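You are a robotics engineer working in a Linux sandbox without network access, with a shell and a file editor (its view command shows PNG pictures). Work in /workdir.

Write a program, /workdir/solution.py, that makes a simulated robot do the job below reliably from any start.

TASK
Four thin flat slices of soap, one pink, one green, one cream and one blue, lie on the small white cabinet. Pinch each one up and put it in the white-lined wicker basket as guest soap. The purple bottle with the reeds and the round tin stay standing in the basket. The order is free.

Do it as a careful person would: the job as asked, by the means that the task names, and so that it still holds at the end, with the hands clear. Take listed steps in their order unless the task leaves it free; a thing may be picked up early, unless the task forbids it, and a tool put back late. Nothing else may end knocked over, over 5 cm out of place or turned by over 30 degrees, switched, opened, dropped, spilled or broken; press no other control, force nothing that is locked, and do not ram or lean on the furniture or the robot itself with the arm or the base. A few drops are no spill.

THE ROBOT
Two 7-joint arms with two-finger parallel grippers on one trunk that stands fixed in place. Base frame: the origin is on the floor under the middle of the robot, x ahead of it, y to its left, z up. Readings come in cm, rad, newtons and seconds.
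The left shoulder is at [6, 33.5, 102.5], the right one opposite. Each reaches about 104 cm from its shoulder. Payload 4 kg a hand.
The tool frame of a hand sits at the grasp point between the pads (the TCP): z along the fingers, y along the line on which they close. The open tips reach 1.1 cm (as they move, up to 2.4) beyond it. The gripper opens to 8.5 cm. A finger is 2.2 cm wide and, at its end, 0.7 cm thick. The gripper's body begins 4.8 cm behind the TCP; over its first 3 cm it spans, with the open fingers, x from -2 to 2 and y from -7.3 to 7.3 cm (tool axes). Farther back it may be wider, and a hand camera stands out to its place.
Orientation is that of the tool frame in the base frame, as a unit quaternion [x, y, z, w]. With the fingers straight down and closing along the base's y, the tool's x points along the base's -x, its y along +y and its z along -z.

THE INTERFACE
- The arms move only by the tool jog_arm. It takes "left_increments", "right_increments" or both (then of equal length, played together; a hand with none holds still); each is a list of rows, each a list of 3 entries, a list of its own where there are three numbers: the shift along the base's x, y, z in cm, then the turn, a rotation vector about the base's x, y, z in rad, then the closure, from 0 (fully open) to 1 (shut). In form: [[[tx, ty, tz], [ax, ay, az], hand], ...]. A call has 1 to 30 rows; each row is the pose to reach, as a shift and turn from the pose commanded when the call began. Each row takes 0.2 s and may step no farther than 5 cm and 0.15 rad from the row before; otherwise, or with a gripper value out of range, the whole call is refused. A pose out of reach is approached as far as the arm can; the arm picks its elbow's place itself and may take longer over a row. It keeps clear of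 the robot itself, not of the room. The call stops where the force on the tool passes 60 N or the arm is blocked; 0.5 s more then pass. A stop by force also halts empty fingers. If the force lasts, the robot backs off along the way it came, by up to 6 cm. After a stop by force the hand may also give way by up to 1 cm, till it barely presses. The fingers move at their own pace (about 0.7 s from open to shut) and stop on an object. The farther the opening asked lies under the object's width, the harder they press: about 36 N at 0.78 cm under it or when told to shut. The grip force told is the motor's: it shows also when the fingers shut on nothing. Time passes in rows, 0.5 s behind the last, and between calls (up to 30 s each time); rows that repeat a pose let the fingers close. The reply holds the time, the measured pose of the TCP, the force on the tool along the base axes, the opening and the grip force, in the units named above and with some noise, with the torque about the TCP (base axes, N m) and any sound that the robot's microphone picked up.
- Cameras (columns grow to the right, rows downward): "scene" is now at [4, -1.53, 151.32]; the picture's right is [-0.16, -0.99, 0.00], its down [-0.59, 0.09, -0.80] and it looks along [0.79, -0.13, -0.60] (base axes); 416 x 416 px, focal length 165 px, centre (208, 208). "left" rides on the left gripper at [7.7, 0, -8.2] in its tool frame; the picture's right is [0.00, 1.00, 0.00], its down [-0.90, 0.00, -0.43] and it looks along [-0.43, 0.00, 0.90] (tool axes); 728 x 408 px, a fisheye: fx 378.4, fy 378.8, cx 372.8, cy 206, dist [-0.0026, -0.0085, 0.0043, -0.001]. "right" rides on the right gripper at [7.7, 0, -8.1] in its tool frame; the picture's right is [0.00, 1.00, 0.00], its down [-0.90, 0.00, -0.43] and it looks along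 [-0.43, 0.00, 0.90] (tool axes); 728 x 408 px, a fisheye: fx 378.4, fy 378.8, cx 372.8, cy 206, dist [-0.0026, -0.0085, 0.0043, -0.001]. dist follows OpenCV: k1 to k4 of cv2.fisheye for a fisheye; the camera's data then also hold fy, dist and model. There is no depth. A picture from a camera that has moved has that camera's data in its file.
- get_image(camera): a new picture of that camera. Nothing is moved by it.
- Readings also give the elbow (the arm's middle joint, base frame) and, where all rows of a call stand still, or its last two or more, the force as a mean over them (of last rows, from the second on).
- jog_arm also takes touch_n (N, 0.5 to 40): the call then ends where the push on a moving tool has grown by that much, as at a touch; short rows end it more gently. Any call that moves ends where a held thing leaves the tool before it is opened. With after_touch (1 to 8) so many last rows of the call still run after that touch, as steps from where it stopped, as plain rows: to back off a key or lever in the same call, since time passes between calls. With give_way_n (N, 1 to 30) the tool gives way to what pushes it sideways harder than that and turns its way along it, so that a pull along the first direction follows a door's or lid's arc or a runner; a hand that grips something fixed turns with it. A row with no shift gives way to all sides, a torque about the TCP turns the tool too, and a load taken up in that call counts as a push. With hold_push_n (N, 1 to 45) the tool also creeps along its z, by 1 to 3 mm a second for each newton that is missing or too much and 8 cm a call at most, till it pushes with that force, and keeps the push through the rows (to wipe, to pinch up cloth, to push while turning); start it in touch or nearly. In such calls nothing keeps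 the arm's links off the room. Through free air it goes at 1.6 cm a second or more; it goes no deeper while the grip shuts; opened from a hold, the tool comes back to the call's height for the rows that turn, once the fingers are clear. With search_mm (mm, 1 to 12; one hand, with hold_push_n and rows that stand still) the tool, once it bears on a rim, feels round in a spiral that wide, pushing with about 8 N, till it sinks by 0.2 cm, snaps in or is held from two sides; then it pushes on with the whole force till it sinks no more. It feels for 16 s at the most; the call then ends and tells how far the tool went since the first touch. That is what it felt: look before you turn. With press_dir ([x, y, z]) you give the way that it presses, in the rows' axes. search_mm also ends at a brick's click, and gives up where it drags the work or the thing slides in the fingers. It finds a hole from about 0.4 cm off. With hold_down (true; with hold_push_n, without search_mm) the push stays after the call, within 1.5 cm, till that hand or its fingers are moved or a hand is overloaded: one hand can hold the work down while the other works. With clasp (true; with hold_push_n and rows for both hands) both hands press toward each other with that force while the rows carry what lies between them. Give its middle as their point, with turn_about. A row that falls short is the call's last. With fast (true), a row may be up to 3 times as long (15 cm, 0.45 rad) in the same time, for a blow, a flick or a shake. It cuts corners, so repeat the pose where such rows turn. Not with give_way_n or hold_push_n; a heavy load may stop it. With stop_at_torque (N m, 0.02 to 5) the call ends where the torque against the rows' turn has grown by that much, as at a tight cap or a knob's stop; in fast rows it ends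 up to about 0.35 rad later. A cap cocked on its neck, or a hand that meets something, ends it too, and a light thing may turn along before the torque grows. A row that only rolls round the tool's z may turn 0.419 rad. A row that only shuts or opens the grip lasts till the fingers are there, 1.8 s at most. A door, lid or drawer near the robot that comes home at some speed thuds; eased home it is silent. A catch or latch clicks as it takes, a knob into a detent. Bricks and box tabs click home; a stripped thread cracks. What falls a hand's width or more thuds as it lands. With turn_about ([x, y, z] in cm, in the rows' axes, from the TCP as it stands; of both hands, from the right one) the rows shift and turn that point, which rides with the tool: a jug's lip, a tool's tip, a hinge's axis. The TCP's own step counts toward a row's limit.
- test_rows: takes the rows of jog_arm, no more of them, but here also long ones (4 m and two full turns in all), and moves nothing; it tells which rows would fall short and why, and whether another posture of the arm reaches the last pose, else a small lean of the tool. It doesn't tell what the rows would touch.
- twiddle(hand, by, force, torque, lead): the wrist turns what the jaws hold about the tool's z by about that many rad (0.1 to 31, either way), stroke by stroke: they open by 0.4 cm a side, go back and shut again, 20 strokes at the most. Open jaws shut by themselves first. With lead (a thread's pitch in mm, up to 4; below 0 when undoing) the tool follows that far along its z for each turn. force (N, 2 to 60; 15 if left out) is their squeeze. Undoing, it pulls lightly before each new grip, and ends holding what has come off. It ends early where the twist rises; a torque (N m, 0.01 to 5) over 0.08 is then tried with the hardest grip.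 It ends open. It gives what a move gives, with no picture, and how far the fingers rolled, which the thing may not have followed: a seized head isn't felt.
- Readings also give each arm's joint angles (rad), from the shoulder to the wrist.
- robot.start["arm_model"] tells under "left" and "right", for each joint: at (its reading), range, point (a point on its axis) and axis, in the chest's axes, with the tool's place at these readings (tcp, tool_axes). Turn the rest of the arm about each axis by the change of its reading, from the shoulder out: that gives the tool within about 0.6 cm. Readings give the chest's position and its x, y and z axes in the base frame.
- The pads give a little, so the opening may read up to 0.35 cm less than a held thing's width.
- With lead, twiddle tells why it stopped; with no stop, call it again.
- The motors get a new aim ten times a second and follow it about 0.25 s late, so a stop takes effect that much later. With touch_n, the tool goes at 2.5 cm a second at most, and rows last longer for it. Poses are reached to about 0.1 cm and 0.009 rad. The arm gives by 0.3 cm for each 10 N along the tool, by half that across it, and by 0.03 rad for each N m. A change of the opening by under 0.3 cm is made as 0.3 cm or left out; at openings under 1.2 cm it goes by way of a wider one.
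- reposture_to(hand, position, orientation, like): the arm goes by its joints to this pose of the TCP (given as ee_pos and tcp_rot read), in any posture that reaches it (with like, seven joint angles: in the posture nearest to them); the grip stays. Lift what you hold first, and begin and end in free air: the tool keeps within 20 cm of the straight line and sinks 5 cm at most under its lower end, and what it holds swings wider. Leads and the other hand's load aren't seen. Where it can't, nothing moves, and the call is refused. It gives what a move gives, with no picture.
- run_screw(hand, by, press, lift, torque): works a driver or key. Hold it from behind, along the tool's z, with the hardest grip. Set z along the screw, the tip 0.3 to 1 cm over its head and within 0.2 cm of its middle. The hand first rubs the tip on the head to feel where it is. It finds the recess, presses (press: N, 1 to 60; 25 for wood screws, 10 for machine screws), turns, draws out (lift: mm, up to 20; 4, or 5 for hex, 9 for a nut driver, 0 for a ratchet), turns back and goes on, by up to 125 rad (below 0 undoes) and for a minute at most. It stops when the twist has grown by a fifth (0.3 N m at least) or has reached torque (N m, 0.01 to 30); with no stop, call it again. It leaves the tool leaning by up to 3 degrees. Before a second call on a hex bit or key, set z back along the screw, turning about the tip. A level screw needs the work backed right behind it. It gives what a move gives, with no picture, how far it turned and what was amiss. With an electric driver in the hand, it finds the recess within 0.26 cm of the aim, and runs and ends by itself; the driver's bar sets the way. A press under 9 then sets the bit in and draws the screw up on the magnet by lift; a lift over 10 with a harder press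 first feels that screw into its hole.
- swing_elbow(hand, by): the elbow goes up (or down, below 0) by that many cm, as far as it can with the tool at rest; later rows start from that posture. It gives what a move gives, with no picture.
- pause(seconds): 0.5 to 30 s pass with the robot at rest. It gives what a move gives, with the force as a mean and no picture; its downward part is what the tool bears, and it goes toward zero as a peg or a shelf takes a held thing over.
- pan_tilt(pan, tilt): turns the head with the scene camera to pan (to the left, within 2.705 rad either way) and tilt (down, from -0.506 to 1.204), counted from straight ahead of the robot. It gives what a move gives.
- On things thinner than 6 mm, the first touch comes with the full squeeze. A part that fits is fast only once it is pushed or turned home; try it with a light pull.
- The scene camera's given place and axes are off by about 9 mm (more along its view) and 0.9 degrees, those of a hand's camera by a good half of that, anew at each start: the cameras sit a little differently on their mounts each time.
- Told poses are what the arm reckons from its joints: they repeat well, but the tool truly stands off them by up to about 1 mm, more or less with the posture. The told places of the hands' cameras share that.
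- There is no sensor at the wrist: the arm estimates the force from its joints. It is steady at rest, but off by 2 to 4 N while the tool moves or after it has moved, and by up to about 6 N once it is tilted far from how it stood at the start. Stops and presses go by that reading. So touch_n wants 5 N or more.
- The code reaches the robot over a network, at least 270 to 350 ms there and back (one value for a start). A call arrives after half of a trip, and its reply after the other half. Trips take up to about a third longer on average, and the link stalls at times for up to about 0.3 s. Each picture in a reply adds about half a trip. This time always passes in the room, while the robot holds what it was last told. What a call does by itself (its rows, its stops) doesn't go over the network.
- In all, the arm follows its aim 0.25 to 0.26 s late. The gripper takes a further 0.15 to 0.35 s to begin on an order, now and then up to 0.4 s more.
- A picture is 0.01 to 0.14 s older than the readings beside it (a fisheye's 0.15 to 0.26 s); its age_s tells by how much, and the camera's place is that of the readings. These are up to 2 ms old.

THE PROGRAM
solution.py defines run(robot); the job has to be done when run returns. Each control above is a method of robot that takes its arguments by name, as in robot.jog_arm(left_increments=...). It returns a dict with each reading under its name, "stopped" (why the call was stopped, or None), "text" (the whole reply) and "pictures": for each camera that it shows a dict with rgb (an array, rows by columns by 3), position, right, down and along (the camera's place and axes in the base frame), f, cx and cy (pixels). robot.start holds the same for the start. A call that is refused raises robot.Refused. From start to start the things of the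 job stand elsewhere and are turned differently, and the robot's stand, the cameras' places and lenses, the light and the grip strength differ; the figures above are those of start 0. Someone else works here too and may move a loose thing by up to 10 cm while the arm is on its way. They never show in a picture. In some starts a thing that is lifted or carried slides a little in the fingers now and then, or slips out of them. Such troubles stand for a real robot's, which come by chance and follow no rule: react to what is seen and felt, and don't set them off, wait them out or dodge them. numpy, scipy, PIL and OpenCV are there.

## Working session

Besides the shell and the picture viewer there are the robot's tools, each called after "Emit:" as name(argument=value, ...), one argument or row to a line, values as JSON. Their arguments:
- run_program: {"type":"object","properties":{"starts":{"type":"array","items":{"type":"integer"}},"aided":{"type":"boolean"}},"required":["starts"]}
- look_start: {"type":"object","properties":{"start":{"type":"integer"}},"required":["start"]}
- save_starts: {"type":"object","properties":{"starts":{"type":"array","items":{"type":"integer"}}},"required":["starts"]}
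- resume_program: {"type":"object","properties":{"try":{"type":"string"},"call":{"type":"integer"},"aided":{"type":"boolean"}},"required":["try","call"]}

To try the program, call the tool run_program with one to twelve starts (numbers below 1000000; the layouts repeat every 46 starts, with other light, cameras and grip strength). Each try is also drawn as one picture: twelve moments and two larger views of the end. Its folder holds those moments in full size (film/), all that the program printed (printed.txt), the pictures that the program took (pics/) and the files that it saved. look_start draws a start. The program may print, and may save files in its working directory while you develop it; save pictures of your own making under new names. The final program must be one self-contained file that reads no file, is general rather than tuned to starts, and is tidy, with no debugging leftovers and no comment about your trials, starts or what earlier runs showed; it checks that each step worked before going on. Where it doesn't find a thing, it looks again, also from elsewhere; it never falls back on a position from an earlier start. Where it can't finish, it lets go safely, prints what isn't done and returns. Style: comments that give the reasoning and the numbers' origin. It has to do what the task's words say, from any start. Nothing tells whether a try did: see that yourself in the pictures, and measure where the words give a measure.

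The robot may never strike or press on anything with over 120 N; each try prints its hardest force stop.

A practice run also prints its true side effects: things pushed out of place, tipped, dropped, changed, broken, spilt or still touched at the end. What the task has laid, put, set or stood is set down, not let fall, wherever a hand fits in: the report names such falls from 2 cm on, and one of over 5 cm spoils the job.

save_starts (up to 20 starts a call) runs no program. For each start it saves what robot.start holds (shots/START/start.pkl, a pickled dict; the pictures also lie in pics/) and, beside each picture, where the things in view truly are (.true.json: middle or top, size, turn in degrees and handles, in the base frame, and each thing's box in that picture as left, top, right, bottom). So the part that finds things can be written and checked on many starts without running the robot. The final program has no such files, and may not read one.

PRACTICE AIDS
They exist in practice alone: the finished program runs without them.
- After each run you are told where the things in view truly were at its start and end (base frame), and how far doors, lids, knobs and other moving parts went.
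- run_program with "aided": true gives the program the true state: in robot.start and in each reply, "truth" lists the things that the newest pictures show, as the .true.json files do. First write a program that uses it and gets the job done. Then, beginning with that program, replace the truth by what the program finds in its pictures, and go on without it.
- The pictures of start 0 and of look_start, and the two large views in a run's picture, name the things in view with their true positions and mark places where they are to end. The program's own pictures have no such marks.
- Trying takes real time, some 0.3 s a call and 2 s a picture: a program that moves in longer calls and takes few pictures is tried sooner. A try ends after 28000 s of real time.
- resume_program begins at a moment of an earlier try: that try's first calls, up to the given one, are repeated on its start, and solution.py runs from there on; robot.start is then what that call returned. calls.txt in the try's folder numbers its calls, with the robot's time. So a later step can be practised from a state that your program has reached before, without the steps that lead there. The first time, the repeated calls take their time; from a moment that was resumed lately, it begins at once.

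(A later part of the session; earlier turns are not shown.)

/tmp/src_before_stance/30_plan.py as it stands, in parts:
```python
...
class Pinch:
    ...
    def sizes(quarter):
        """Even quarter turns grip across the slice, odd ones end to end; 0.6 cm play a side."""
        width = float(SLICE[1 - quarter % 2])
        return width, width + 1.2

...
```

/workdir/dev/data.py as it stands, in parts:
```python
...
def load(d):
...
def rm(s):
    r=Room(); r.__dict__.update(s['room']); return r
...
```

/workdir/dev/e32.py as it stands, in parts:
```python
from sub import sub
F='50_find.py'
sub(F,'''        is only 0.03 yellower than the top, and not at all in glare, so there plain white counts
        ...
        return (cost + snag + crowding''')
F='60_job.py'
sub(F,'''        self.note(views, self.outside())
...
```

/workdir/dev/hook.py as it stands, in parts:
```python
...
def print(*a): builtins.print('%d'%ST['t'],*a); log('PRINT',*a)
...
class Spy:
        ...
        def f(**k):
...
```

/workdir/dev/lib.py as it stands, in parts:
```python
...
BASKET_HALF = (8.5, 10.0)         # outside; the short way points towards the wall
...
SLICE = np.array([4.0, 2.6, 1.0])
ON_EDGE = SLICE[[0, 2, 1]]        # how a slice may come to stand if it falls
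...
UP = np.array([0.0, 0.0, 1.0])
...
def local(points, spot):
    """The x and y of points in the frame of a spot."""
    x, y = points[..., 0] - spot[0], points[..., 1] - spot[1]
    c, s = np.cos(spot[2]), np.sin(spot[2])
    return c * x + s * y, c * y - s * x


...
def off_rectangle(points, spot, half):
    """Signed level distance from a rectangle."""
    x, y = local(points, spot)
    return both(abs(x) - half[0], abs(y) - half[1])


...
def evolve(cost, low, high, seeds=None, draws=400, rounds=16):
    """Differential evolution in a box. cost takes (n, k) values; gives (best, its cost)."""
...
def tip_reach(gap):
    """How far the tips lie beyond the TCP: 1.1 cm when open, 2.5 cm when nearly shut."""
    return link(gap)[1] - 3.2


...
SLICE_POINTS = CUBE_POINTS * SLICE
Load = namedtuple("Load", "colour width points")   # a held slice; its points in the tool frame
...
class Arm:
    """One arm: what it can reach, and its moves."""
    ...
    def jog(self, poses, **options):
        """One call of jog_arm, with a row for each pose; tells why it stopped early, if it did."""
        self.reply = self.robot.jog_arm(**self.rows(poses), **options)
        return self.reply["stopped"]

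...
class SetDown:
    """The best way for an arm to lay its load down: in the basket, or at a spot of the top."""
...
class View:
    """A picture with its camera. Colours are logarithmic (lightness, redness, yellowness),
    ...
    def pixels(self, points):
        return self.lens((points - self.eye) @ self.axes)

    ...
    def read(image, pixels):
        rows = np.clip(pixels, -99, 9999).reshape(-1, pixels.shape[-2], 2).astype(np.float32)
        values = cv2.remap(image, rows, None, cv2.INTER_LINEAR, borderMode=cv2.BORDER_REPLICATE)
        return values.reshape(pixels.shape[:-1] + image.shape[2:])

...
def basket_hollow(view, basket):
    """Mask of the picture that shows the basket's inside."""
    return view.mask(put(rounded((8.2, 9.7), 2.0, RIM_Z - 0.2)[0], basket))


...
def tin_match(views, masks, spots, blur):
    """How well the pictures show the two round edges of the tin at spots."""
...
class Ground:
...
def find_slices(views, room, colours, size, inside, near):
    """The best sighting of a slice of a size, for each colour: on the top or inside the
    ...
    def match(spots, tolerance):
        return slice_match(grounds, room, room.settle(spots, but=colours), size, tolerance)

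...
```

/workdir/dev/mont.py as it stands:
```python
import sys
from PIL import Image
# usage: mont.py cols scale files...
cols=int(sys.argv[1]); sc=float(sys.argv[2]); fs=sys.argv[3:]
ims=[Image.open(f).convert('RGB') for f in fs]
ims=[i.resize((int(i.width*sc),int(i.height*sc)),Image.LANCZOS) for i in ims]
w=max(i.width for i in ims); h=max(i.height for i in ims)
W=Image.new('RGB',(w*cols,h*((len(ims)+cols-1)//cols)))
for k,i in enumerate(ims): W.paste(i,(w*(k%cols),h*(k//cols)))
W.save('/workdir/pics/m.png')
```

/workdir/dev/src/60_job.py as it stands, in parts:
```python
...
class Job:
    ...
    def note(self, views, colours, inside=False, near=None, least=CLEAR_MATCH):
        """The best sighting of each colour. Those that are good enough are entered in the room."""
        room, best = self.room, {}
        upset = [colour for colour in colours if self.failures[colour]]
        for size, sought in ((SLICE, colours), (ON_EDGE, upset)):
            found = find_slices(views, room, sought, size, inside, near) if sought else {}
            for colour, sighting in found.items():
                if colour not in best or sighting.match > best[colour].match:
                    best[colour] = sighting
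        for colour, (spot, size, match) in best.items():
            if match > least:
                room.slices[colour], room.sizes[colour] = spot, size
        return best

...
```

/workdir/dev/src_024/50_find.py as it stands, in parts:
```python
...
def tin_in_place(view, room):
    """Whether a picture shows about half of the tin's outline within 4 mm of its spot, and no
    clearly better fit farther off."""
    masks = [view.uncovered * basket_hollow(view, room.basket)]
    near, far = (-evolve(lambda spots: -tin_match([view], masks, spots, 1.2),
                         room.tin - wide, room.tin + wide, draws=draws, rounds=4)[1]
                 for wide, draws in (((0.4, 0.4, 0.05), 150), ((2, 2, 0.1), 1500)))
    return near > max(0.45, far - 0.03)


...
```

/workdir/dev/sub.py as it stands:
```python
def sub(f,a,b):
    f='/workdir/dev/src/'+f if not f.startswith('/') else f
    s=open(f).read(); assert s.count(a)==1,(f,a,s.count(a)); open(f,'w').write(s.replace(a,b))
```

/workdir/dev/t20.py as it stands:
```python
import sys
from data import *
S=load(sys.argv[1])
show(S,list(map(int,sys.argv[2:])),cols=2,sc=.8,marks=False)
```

View /workdir/runs/027_start32215/film.png

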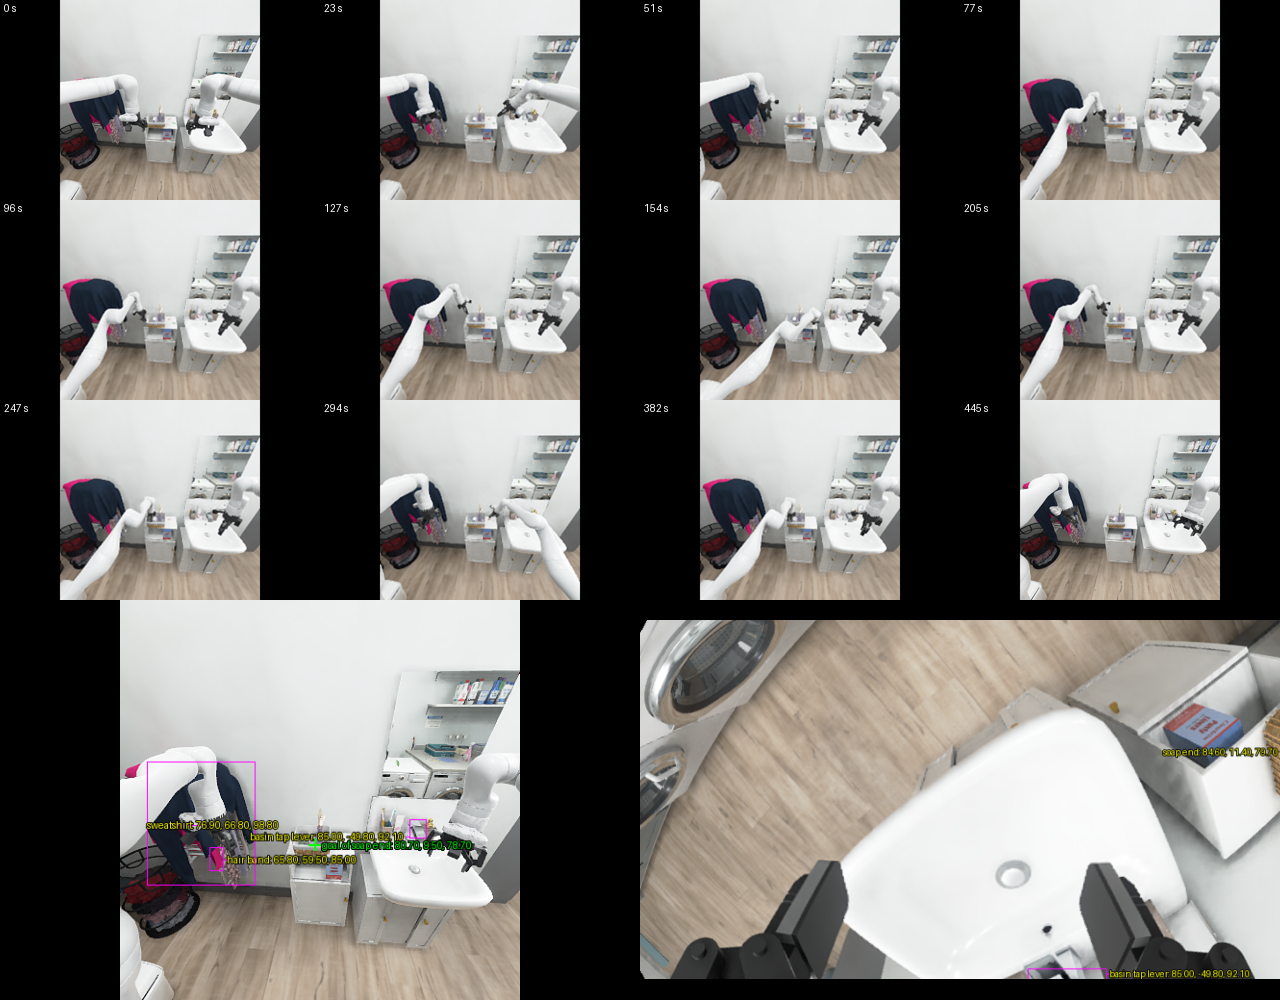

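```bash
cd /workdir/dev; ls /workdir/runs/027_start32215/ /workdir/runs/027_start32215/pics | tail -40; cat /workdir/runs/027_start32215/pics/$(ls /workdir/runs/027_start32215/pics | grep json | tail -1); tail -5 /workdir/runs/027_start32215/calls.txt | cut -c1-200; cat /workdir/runs/027_start32215/printed.txt | cut -c1-200
```

```text
045_left.json
045_left.png
060_left.json
060_left.png
079_left.json
079_left.png
083_left.json
083_left.png
097_left.json
097_left.png
114_left.json
114_left.png
120_left.json
120_left.png
133_left.json
133_left.png
150_left.json
150_left.png
153_left.json
153_left.png
157_left.json
157_left.png
165_right.json
165_right.png
177_right.json
177_right.png
194_left.json
194_left.png
206_left.json
206_left.png
223_left.json
223_left.png
226_left.json
226_left.png
229_left.json
229_left.png
236_right.json
236_right.png
241_right.json
241_right.png
{"position": [58.9, -7.38, 106.56], "right": [0.1169, 0.9649, 0.2353], "down": [0.6589, -0.2526, 0.7086], "along": [0.7432, 0.0722, -0.6652], "f": 378.4, "cx": 372.8, "cy": 206.0, "fy": 378.8, "dist": [-0.0026, -0.0085, 0.0043, -0.001], "model": "fisheye", "age_s": 0.199}203 434.1 s test_rows
204 437.7 s jog_arm
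205 438.1 s get_image
206 440.0 s test_rows
207 444.4 s jog_arm
444 All four are in the basket.
```

```bash
cd /workdir/dev; cat > ends.py <<'P'
# ends.py RUN start:x,y ... -> pics/e.png : crops of the last pictures that look into the basket
import sys,glob,json,cv2,numpy as np
from lib import View
tiles=[]
for a in sys.argv[2:]:
    s,p=a.split(':'); P=np.r_[np.array(p.split(','),float),79.7]
    F=sorted(glob.glob(f'/workdir/runs/{sys.argv[1]}_start{s}/pics/*.png'))[-5:]
    J=[json.load(open(f[:-3]+'json')) for f in F]
    steep=[(j['position'][2]-P[2])/np.linalg.norm(np.array(j['position'])-P) for j in J]
    for i in sorted(np.argsort(steep)[-2:]):
        im=cv2.imread(F[i]); v=View({**{k:np.array(x) if isinstance(x,list) else x for k,x in J[i].items()},'rgb':im[...,::-1]})
        c=v.pixels(P[None])[0]; t=cv2.resize(cv2.getRectSubPix(im,(220,220),tuple(map(float,c))),(320,320),interpolation=cv2.INTER_CUBIC)
        cv2.putText(t,s+' '+F[i].split('/')[-1][:3],(4,16),0,.55,(0,0,255),2); tiles.append(t)
while len(tiles)%4: tiles.append(tiles[0]*0)
cv2.imwrite('/workdir/pics/e.png',np.vstack([np.hstack(tiles[i:i+4]) for i in range(0,len(tiles),4)]))
P
python3 ends.py 027 32215:85,14 32208:78,10 32211:73,5 32204:89,10; grep -n "imwrite" data.py mont.py | head
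```

```text
data.py:24:    cv2.imwrite(f,W[...,::-1])
```

View /workdir/pics/e.png

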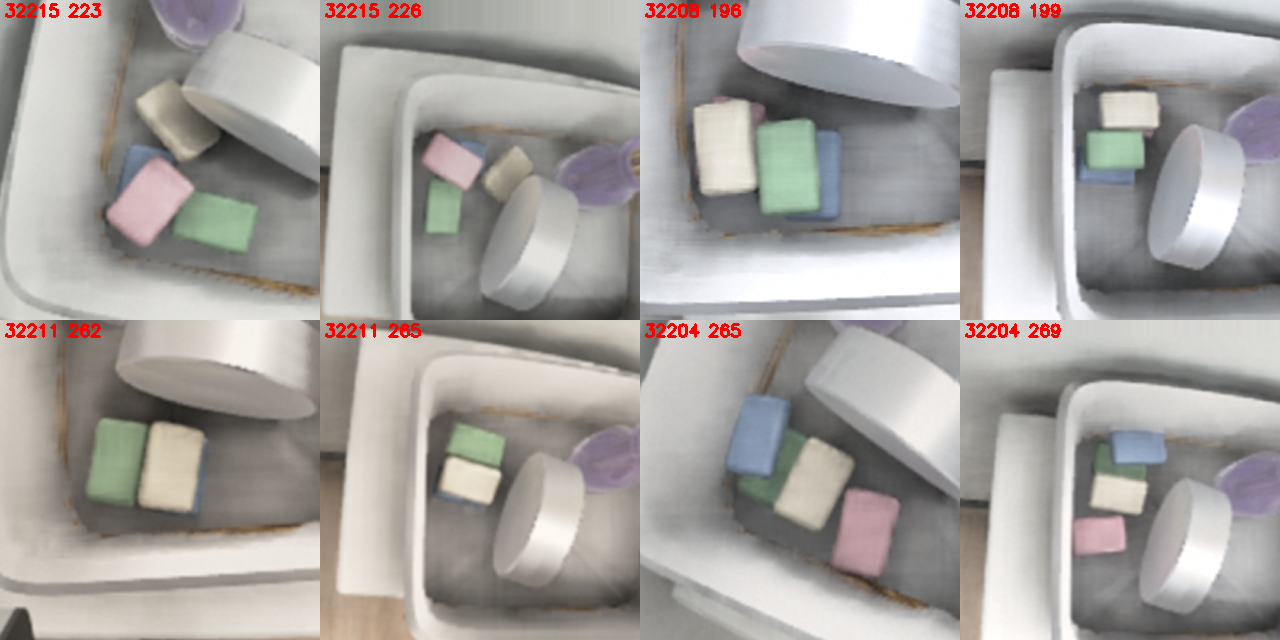

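```bash
cd /workdir/dev; cat data.py; grep -n -A32 "over pink" /workdir/runs/027_start32204/log.txt | tail -34 | cut -c1-170; tail -22 /workdir/runs/027_start32204/log.txt | cut -c1-170; grep -E " t 4(4|5|6)[0-9]\." /workdir/runs/027_start32204/jog.txt | tr -s ' '| cut -c1-300
```

```text
import pickle,os,glob,numpy as np,cv2
from lib import *
np.set_printoptions(precision=2,suppress=True,linewidth=190)
def sp(T,k): o=T[k]; return np.array([*o['centre'][:2],np.radians(o['yaw'])])
def load(d):
    d=d if d.startswith('/') else '/workdir/runs/'+d
    S=pickle.load(open(d+'/shots.pkl','rb'))
    for s in S: s['v']=View(s['pic'],s['gap'])
    f=d+'/mount.pkl'
    if not os.path.exists(f):
        pickle.dump({c:find_mount([s['v'] for s in S if s['cam']==c and s['gap']>8.3][:4]) for c in('left','right')},open(f,'wb'))
    M=pickle.load(open(f,'rb'))
    for s in S: s['v'].mount(M[s['cam']])
    return S
def rectv(v,spot,z,hx,hy,sc=20,img=None):
    U,V=np.meshgrid(np.arange(hy,-hy,-1/sc),np.arange(hx,-hx,-1/sc))
    P=put(np.stack([V,U,0*U+z],-1).reshape(-1,3),spot[:3]).reshape(U.shape+(3,))
    return View.read(v.picture['rgb'] if img is None else img,v.pixels(P))
def tile(ims,cols,f='/workdir/pics/m.png',sc=1):
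    h=max(i.shape[0] for i in ims); w=max(i.shape[1] for i in ims)
    W=np.zeros((h*((len(ims)+cols-1)//cols),w*cols,3),np.uint8)
    for k,i in enumerate(ims): W[h*(k//cols):h*(k//cols)+i.shape[0],w*(k%cols):w*(k%cols)+i.shape[1]]=i
    if sc!=1: W=cv2.resize(W,None,fx=sc,fy=sc,interpolation=cv2.INTER_AREA)
    cv2.imwrite(f,W[...,::-1])
def dots(im,px,col=(255,0,0),r=1):
    for p in px.reshape(-1,2): cv2.circle(im,(int(round(p[0]*16)),int(round(p[1]*16))),r*12,col,-1,cv2.LINE_AA,4)
    return im
def room_of(S,d=None):
    V=[s['v'] for s in S if s["tag"] in("far","survey")][:7]; r=Room()
    f=f'/workdir/runs/{d}/room.pkl'
    if d and os.path.exists(f): r.__dict__.update(pickle.load(open(f,'rb'))); return r,V
    r.basket=fit_basket(V,find_basket(V[:2])[0]); r.top=find_top(V,r.basket)[0]; r.bottle=find_bottle(V,r.basket)[0]; r.tin=find_tin(V,r.basket,r.bottle)[0]
    if d: pickle.dump(r.__dict__,open(f,'wb'))
    return r,V
def err(spot,T,c): e=spot[:3]-sp(T,c); return '%.2f/%.2f'%(length(e[:2]),abs(wrap(e[2],np.pi)))
def rm(s):
    r=Room(); r.__dict__.update(s['room']); return r
def tinring(spot):
    t=np.linspace(0,6.28,30); return put(np.vstack([np.c_[4.2*np.cos(t),0*t+y,TIN_Z+4.2*np.sin(t)] for y in(-1.35,1.35)]),spot)
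def show(S,idx,cols=3,sc=.7,marks=True):
    ims=[]
    for i in idx:
        s=S[i]; v=s['v']; im=v.picture['rgb'].copy(); r=rm(s)
        if marks and r.tin is not None:
            dots(im,v.pixels(tinring(r.tin)),(0,255,0),2); dots(im,v.pixels(put(rounded((8.45,10.15),2.25,RIM_Z)[0],r.basket)),(255,0,0),2)
        cv2.putText(im,f"{i} {s['tag']}",(5,20),0,.7,(255,0,0),2); ims.append(im)
    tile(ims,cols,sc=sc)
59- 289.8    grip 1.8 -> 2.6 23.8
60: 292.5 over pink
61- 292.5    laying [ 4.05 16.33]
62- 305.2    tin_in_place True 0.61
63- 305.2 lay left inside cost 3.17 [2.81 6.72] [88.05 11.2  -1.39 78.7 ] [  6. -26. 281.]
64- 315.2    feel 0.70 [-0.7, 0.6, -1.8] gap 2.6 stopped in row 9 (left hand): the force on the tool changed 
65- 316.6    grip 1.8 -> 2.6 24.0
66- 320.0    grip 3.2 -> 3.19 0.0
67- 323.5 search pink
68- 335.4    grip 8.5 -> 8.47 0.0
69- 335.4    #17 in pink 0.36 [87.18 11.3   1.81]  |
70- 341.1    #18 in pink 0.30   |
71- 346.6    #19 in pink 0.30   |
72- 346.6 PRINT The pink slice was let go in the basket, but does not show clearly there.
73- 346.6    laying [ 4.37 12.88]
74- 346.6 hover cream right q 2 cost 0.65 [77.76 -9.69  1.78 78.2 ] [ 28.  -1. -86.]
75- 362.0    #20 near cream 0.50 [77.66 -9.68  1.79]  |
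76- 362.0 take cost 0.66 [ 28.  -1. -85.]
77- 369.9    feel -0.03 [1.6, -0.4, 4.0] gap 3.8 stopped in row 15 (right hand): the force on the tool change
78- 373.9    grip 1.8 -> 2.6 23.7
79- 376.4 over cream
80- 376.4    laying [ 4.37 13.56]
81- 389.4 lay right RELAY cost 0.18 [ -9.82 -15.84] [ 76.49 -11.93   3.02  78.2 ] [  -6.  -28. -186.]
82- 396.5    feel 0.03 [3.8, -0.5, -0.2] gap 2.6 stopped in row 18 (right hand): the force on the tool change
83- 397.9    grip 1.8 -> 2.6 24.1
84- 401.4    grip 3.2 -> 3.19 0.0
85- 403.6    laying [ 4.37 12.88]
86- 403.6 hover cream left q 0 cost 0.13 [ 76.49 -11.93   3.02  78.2 ] [ -3. -25. 174.]
87- 419.9    #22 near cream 0.79 [ 76.4  -11.86  -0.12]  |
88- 419.9 take cost 0.12 [ -3. -25. 174.]
89- 427.9    feel -0.07 [-0.8, 0.8, 2.2] gap 3.8 NO TOUCH
90- 432.1    grip 1.8 -> 2.6 24.2
91- 434.6 over cream
92- 434.6    laying [ 4.56 12.88]
 434.6    laying [ 4.56 12.88]
 443.9    tin_in_place True 0.72
 443.9 lay left inside cost 4.36 [3.05 5.5 ] [88.35  9.99 -1.39 79.7 ] [ -8. -23. 278.]
 453.4    feel 2.99 [-0.3, -1.0, 1.3] gap 2.6 stopped in row 10 (left hand): the force on the tool changed
 454.8    grip 1.8 -> 2.6 24.4
 458.1 PRINT Trouble: the cream slice met something on its way down.
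 458.1 over cream
 458.1    laying [ 4.38 12.88]
 464.0    tin_in_place True 0.72
 464.0 lay left inside cost 4.05 [3.16 5.9 ] [88.44 10.4  -1.37 79.7 ] [ -4. -24. 280.]
 476.2    feel -0.52 [-0.8, 1.5, -1.7] gap 2.6 stopped in row 23 (left hand): the force on the tool changed
 477.6    grip 1.8 -> 2.6 24.9
 481.1    grip 3.2 -> 3.19 0.1
 484.8 search cream
 495.5    grip 8.5 -> 8.51 0.0
 495.5    #25 in cream 0.81 [88.03  9.92  1.52]  |
 495.5    #25 EDGE cream 0.35 [87.72  9.57  1.99]  |
 495.5 final
 517.6    grip 8.5 -> 8.51 0.0
 526.3    #29 top pink 0.10   | green 0.10   | cream 0.24   | blue 0.10   |
 526.3    #29 EDGE cream 0.21   |
 534.0 PRINT All four are in the basket.
left 19 t 443.9 to [85.52 11.29 92.9 -0.14 -0.41 4.85] miss 0.12 0.004 [ 0.29 1.13 0.21 0.43 -0.24 1.16 -1.91] model 0.39 -1.97 gap 2.6 [-1.1, -1.0, -1.8] 
left 25 t 450.5 to [87.44 10.65 84.63 -0.14 -0.41 4.85] miss 0.87 0.017 [ 0.29 1.26 0.21 0.37 -0.25 1.08 -1.92] model 0.34 -1.97 gap 2.6 [-1.4, 1.3, 5.1] {'touch_n': 8} 
left 30 t 453.4 to [87.44 10.65 81.83 -0.14 -0.41 4.85] miss 4.86 0.039 [ 0.28 1.25 0.21 0.36 -0.25 1.07 -1.91] model 0.39 -1.97 gap 2.6 [-0.3, -1.0, 1.3] {'touch_n': 6} stopped in row 10 (left hand): the force on the tool changed by as much as was asked; the commanded pose now lies on the row's lin
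left 3 t 454.8 to [88.23 10.49 86.63 -0.15 -0.44 4.85] miss 1.36 0.016 [ 0.28 1.26 0.21 0.37 -0.25 1.06 -1.9 ] model 0.35 -1.97 gap 2.6 [0.0, -0.4, -0.5] 
left 11 t 458.1 to [85.52 11.29 92.9 -0.14 -0.41 4.85] miss 0.09 0.004 [ 0.29 1.14 0.21 0.4 -0.24 1.18 -1.91] model 0.39 -1.97 gap 2.6 [-0.4, 0.0, -3.2] 
left 3 t 464.0 to [85.47 11.29 92.87 -0.08 -0.43 4.88] miss 0.09 0.004 [ 0.33 1.12 0.25 0.44 -0.21 1.16 -1.97] model 0.41 -2.04 gap 2.6 [1.6, -0.8, -1.8] 
```

```bash
cd /workdir/dev; python3 - <<'P'
import re,glob,numpy as np
n=0
for d in sorted(glob.glob('/workdir/runs/02[1-7]_start*')):
    try: L=open(d+'/jog.txt').read().splitlines()
    except: continue
    for i,l in enumerate(L):
        m=re.match(r'(left|right) (\d+) t (\S+) to \[(.*?)\] miss (\S+) (\S+) \[(.*?)\]',l)
        if m:
            n+=1
            if float(m[5])>0.45 and 'stopped' not in l and "'touch_n': 6" not in l: print(d[14:],re.sub(' +',' ',l)[:200])
print(n)
P
grep -n " t 453.4" /workdir/runs/027_start32204/jog.txt | tr -s ' '; grep -nE " 4(43|5.)\.. s" /workdir/runs/027_start32204/calls.txt
```

```text
022_start13812 left 13 t 128.7 to [83.25 10.38 92.3 -0.11 -0.5 1.44] miss 0.62 0.010 [ 0.2 1. -0.28 0.82 0.36 0.86 1.24] model 0.81 1.37 gap 3.21 [-0.5, 0.3, 0.8] 
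022_start13832 left 7 t 234.4 to [76.19 -9.67 85.21 -0.34 -0.26 5.37] miss 0.48 0.008 [ 0.54 1.21 0.28 0.52 -0.5 1.07 -2.55] model 0.53 -2.65 gap 3.99 [-1.3, 2.5, -1.5] 
027_start32204 left 25 t 450.5 to [87.44 10.65 84.63 -0.14 -0.41 4.85] miss 0.87 0.017 [ 0.29 1.26 0.21 0.37 -0.25 1.08 -1.92] model 0.34 -1.97 gap 2.6 [-1.4, 1.3, 5.1] {'touch_n': 8} 
027_start32204 left 3 t 454.8 to [88.23 10.49 86.63 -0.15 -0.44 4.85] miss 1.36 0.016 [ 0.28 1.26 0.21 0.37 -0.25 1.06 -1.9 ] model 0.35 -1.97 gap 2.6 [0.0, -0.4, -0.5] 
5156
234:left 30 t 453.4 to [87.44 10.65 81.83 -0.14 -0.41 4.85] miss 4.86 0.039 [ 0.28 1.25 0.21 0.36 -0.25 1.07 -1.91] model 0.39 -1.97 gap 2.6 [-0.3, -1.0, 1.3] {'touch_n': 6} stopped in row 10 (left hand): the force on the tool changed by as much as was asked; the commanded pose now lies on the row's line, as far along as the tool got
201:201 443.9 s jog_arm
204:204 450.5 s jog_arm
205:205 453.4 s jog_arm
206:206 454.8 s jog_arm
207:207 455.1 s test_rows
208:208 458.1 s jog_arm
```

```bash
cd /workdir/dev; python3 t20.py 027_start32204 17 19 23 24
```

```text
(no output)
```

View /workdir/pics/m.png

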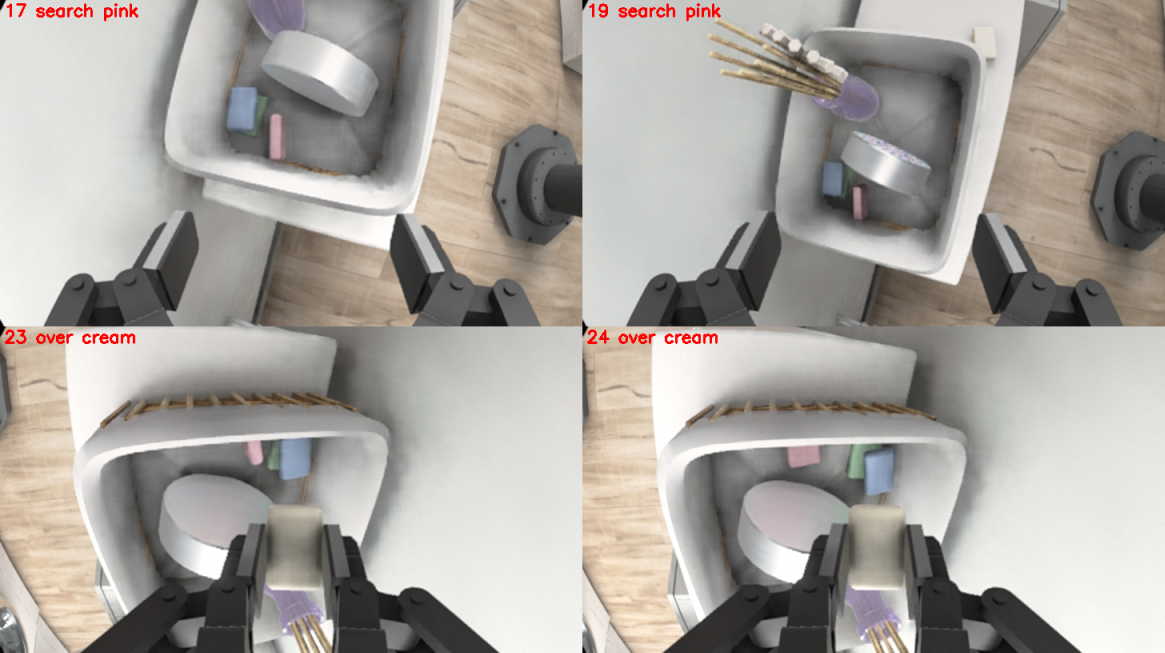

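```bash
cd /workdir/dev; cat > t31.py <<'P'
import sys
from data import *
class R: pass
S=load('027_start32204'); r=rm(S[17])
for size in (SLICE,ON_EDGE): f=find_slices([S[17]['v']],r,['pink'],size,True,None); print(f)
r.slices['pink'],r.sizes['pink']=f['pink'].spot,ON_EDGE
rob=R(); rob.start=pickle.load(open('/workdir/shots/4/start.pkl','rb'))
a=Arm(rob,'left'); L=Load(None, SLICE[1], SLICE_POINTS + (tip_reach(SLICE[1]) - SLICE[2] / 2) * UP)
d=SetDown(a,r,L); print(d.cost,d.spot,local(d.spot,r.basket),d.pose)
for run,idx in (('027_start32215',None),('027_start5016',None)):
    S=load(run)
    for i,s in enumerate(S):
        if s['tag'].startswith('search'):
            c=s['tag'].split()[1]; r=rm(s)
            print(run,i,c,*['%.2f'%find_slices([s['v']],r,[c],size,True,None)[c].match for size in (SLICE,ON_EDGE)])
P
cat > t32.py <<'P'
import sys
from data import *
rs=np.random.default_rng(1)
def nf(view,room,tin,basket):
    masks=[view.uncovered*basket_hollow(view,basket)]
    return [-evolve(lambda spots:-tin_match([view],masks,spots,1.2),tin-wide,tin+wide,draws=d,rounds=4)[1] for wide,d in (((.4,.4,.05),150),((.4,.4,.1),250),((2,2,.1),1500))]
A=[];B=[]
for d in sorted(glob.glob('/workdir/runs/02[47]_start*')):
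    for i,s in enumerate(load(d)):
        if s['tag'].startswith('over') and s['gap']<5:
            r=rm(s)
            if off_rectangle(s['pose'][:3],r.basket,BASKET_HALF)>3 and s['pose'][2]<89: continue
            a=nf(s['v'],r,r.tin,r.basket); A.append(a)
            t=rs.uniform(0,6.3); sh=1.2*np.array([np.cos(t),np.sin(t),0]); B.append(nf(s['v'],r,r.tin+sh,r.basket+sh))
            if a[0]<=max(.45,a[2]-.03): print(d[14:],i,np.array(a))
for M in(np.array(A),np.array(B)): print(len(M),[(M[:,k]>np.maximum(.45,M[:,2]-.03)).mean() for k in(0,1)])
P
python3 t31.py & python3 t32.py; wait
```

```text
{'pink': Sighting(spot=array([87.18, 11.3 ,  1.81, 78.7 ]), size=array([4. , 2.6, 1. ]), match=0.3555332841089708)}
{'pink': Sighting(spot=array([87.13, 11.43,  1.82, 78.7 ]), size=array([4. , 1. , 2.6]), match=0.7332184960613748)}
5.19409974797831 [90.04  9.85 -1.69 80.7 ] (np.float64(4.730881438630947), np.float64(5.2781975821890486)) [89.07 10.   84.33 -0.08 -0.52  4.59]
027_start32215 9 blue 0.80 0.32
027_start32215 12 green 0.80 0.36
027_start32215 15 cream 0.53 0.40
027_start32215 16 cream 0.60 0.49
027_start32215 17 cream 0.28 0.32
027_start32215 22 pink 0.79 0.30
027_start5016 9 green 0.77 0.33
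027_start5016 12 blue 0.80 0.31
027_start5016 17 pink 0.79 0.34
027_start5016 22 cream 0.55 0.32
027_start5016 23 cream 0.47 0.29
027_start5016 24 cream 0.48 0.39
024_start23001 11 [0.38 0.38 0.38]
027_start27600 14 [0.52 0.52 0.6 ]
027_start32208 17 [0.44 0.44 0.44]
027_start32211 8 [0.64 0.84 0.84]
027_start32211 9 [0.57 0.65 0.65]
83 [np.float64(0.9397590361445783), np.float64(0.963855421686747)]
83 [np.float64(0.0), np.float64(0.012048192771084338)]
```

```bash
cd /workdir/dev; python3 - <<'P'
from sub import sub
sub('60_job.py','''        upset = [colour for colour in colours if self.failures[colour]]
''','''        # A slice may stand on edge where it has fallen, or has tipped off another in the basket.
        upset = [colour for colour in colours if inside or self.failures[colour]]
''')
sub('50_find.py','((0.4, 0.4, 0.05), 150)','((0.4, 0.4, 0.1), 250)')
P
awk 'length>100' src/*.py; ./build.sh hook.py; cat drop.py move.py | head -70
```

```text
# dev only: inject faults to exercise the recovery code
RG=np.random.default_rng(); FAULT=dict(n=0,armed=False)
_take=Job.take
def take(s,p):
    _take(s,p); FAULT['n']+=1
    if FAULT['n'] in (1,3): FAULT['armed']=True
    if FAULT['n']==4:
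        a=RG.uniform(0,6.28); d=np.array([1.3*np.cos(a),1.3*np.sin(a),0]); r=s.room
        r.basket=r.basket+d; r.tin=r.tin+d; r.bottle=r.bottle+d; print('INJECT stale basket',d)
Job.take=take
_jog=Arm.jog
def jog(s,poses,**k):
    if FAULT['armed'] and s.load and len(poses)>8:
        FAULT['armed']=False; n=int(RG.integers(1,len(poses))); _jog(s,poses[:n]); o=s.opening
        s.opening=o+1.6; _jog(s,np.repeat(s.pose[None],2,0)); s.opening=o; _jog(s,np.repeat(s.pose[None],2,0))
        print('INJECT drop at',s.pose[:3]); s.reply['stopped']='injected'; return 'injected'
    return _jog(s,poses,**k)
Arm.jog=jog

# dev only: pretend that a slice was moved, by falsifying where it is believed to be
MV=dict(n=0); RM=np.random.default_rng()
_choose=Job.choose
def choose(s,colours):
    MV['n']+=1; r=s.room
    if MV['n'] in (1,4):
        c=_choose(s,colours).colour
        for _ in range(200):
            p=r.slices[c]+(*RM.uniform(-7,7,2)*(1 if MV['n']==1 else .25),RM.uniform(-.5,.5),0)
            if off_rectangle(p,r.top,TOP_HALF)<-2 and off_rectangle(p,r.basket,BASKET_HALF)>1.5:
                print('INJECT stale',c,r.slices[c],p); r.slices[c]=p; colours=[c]; break
    return _choose(s,colours)
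Job.choose=choose
```

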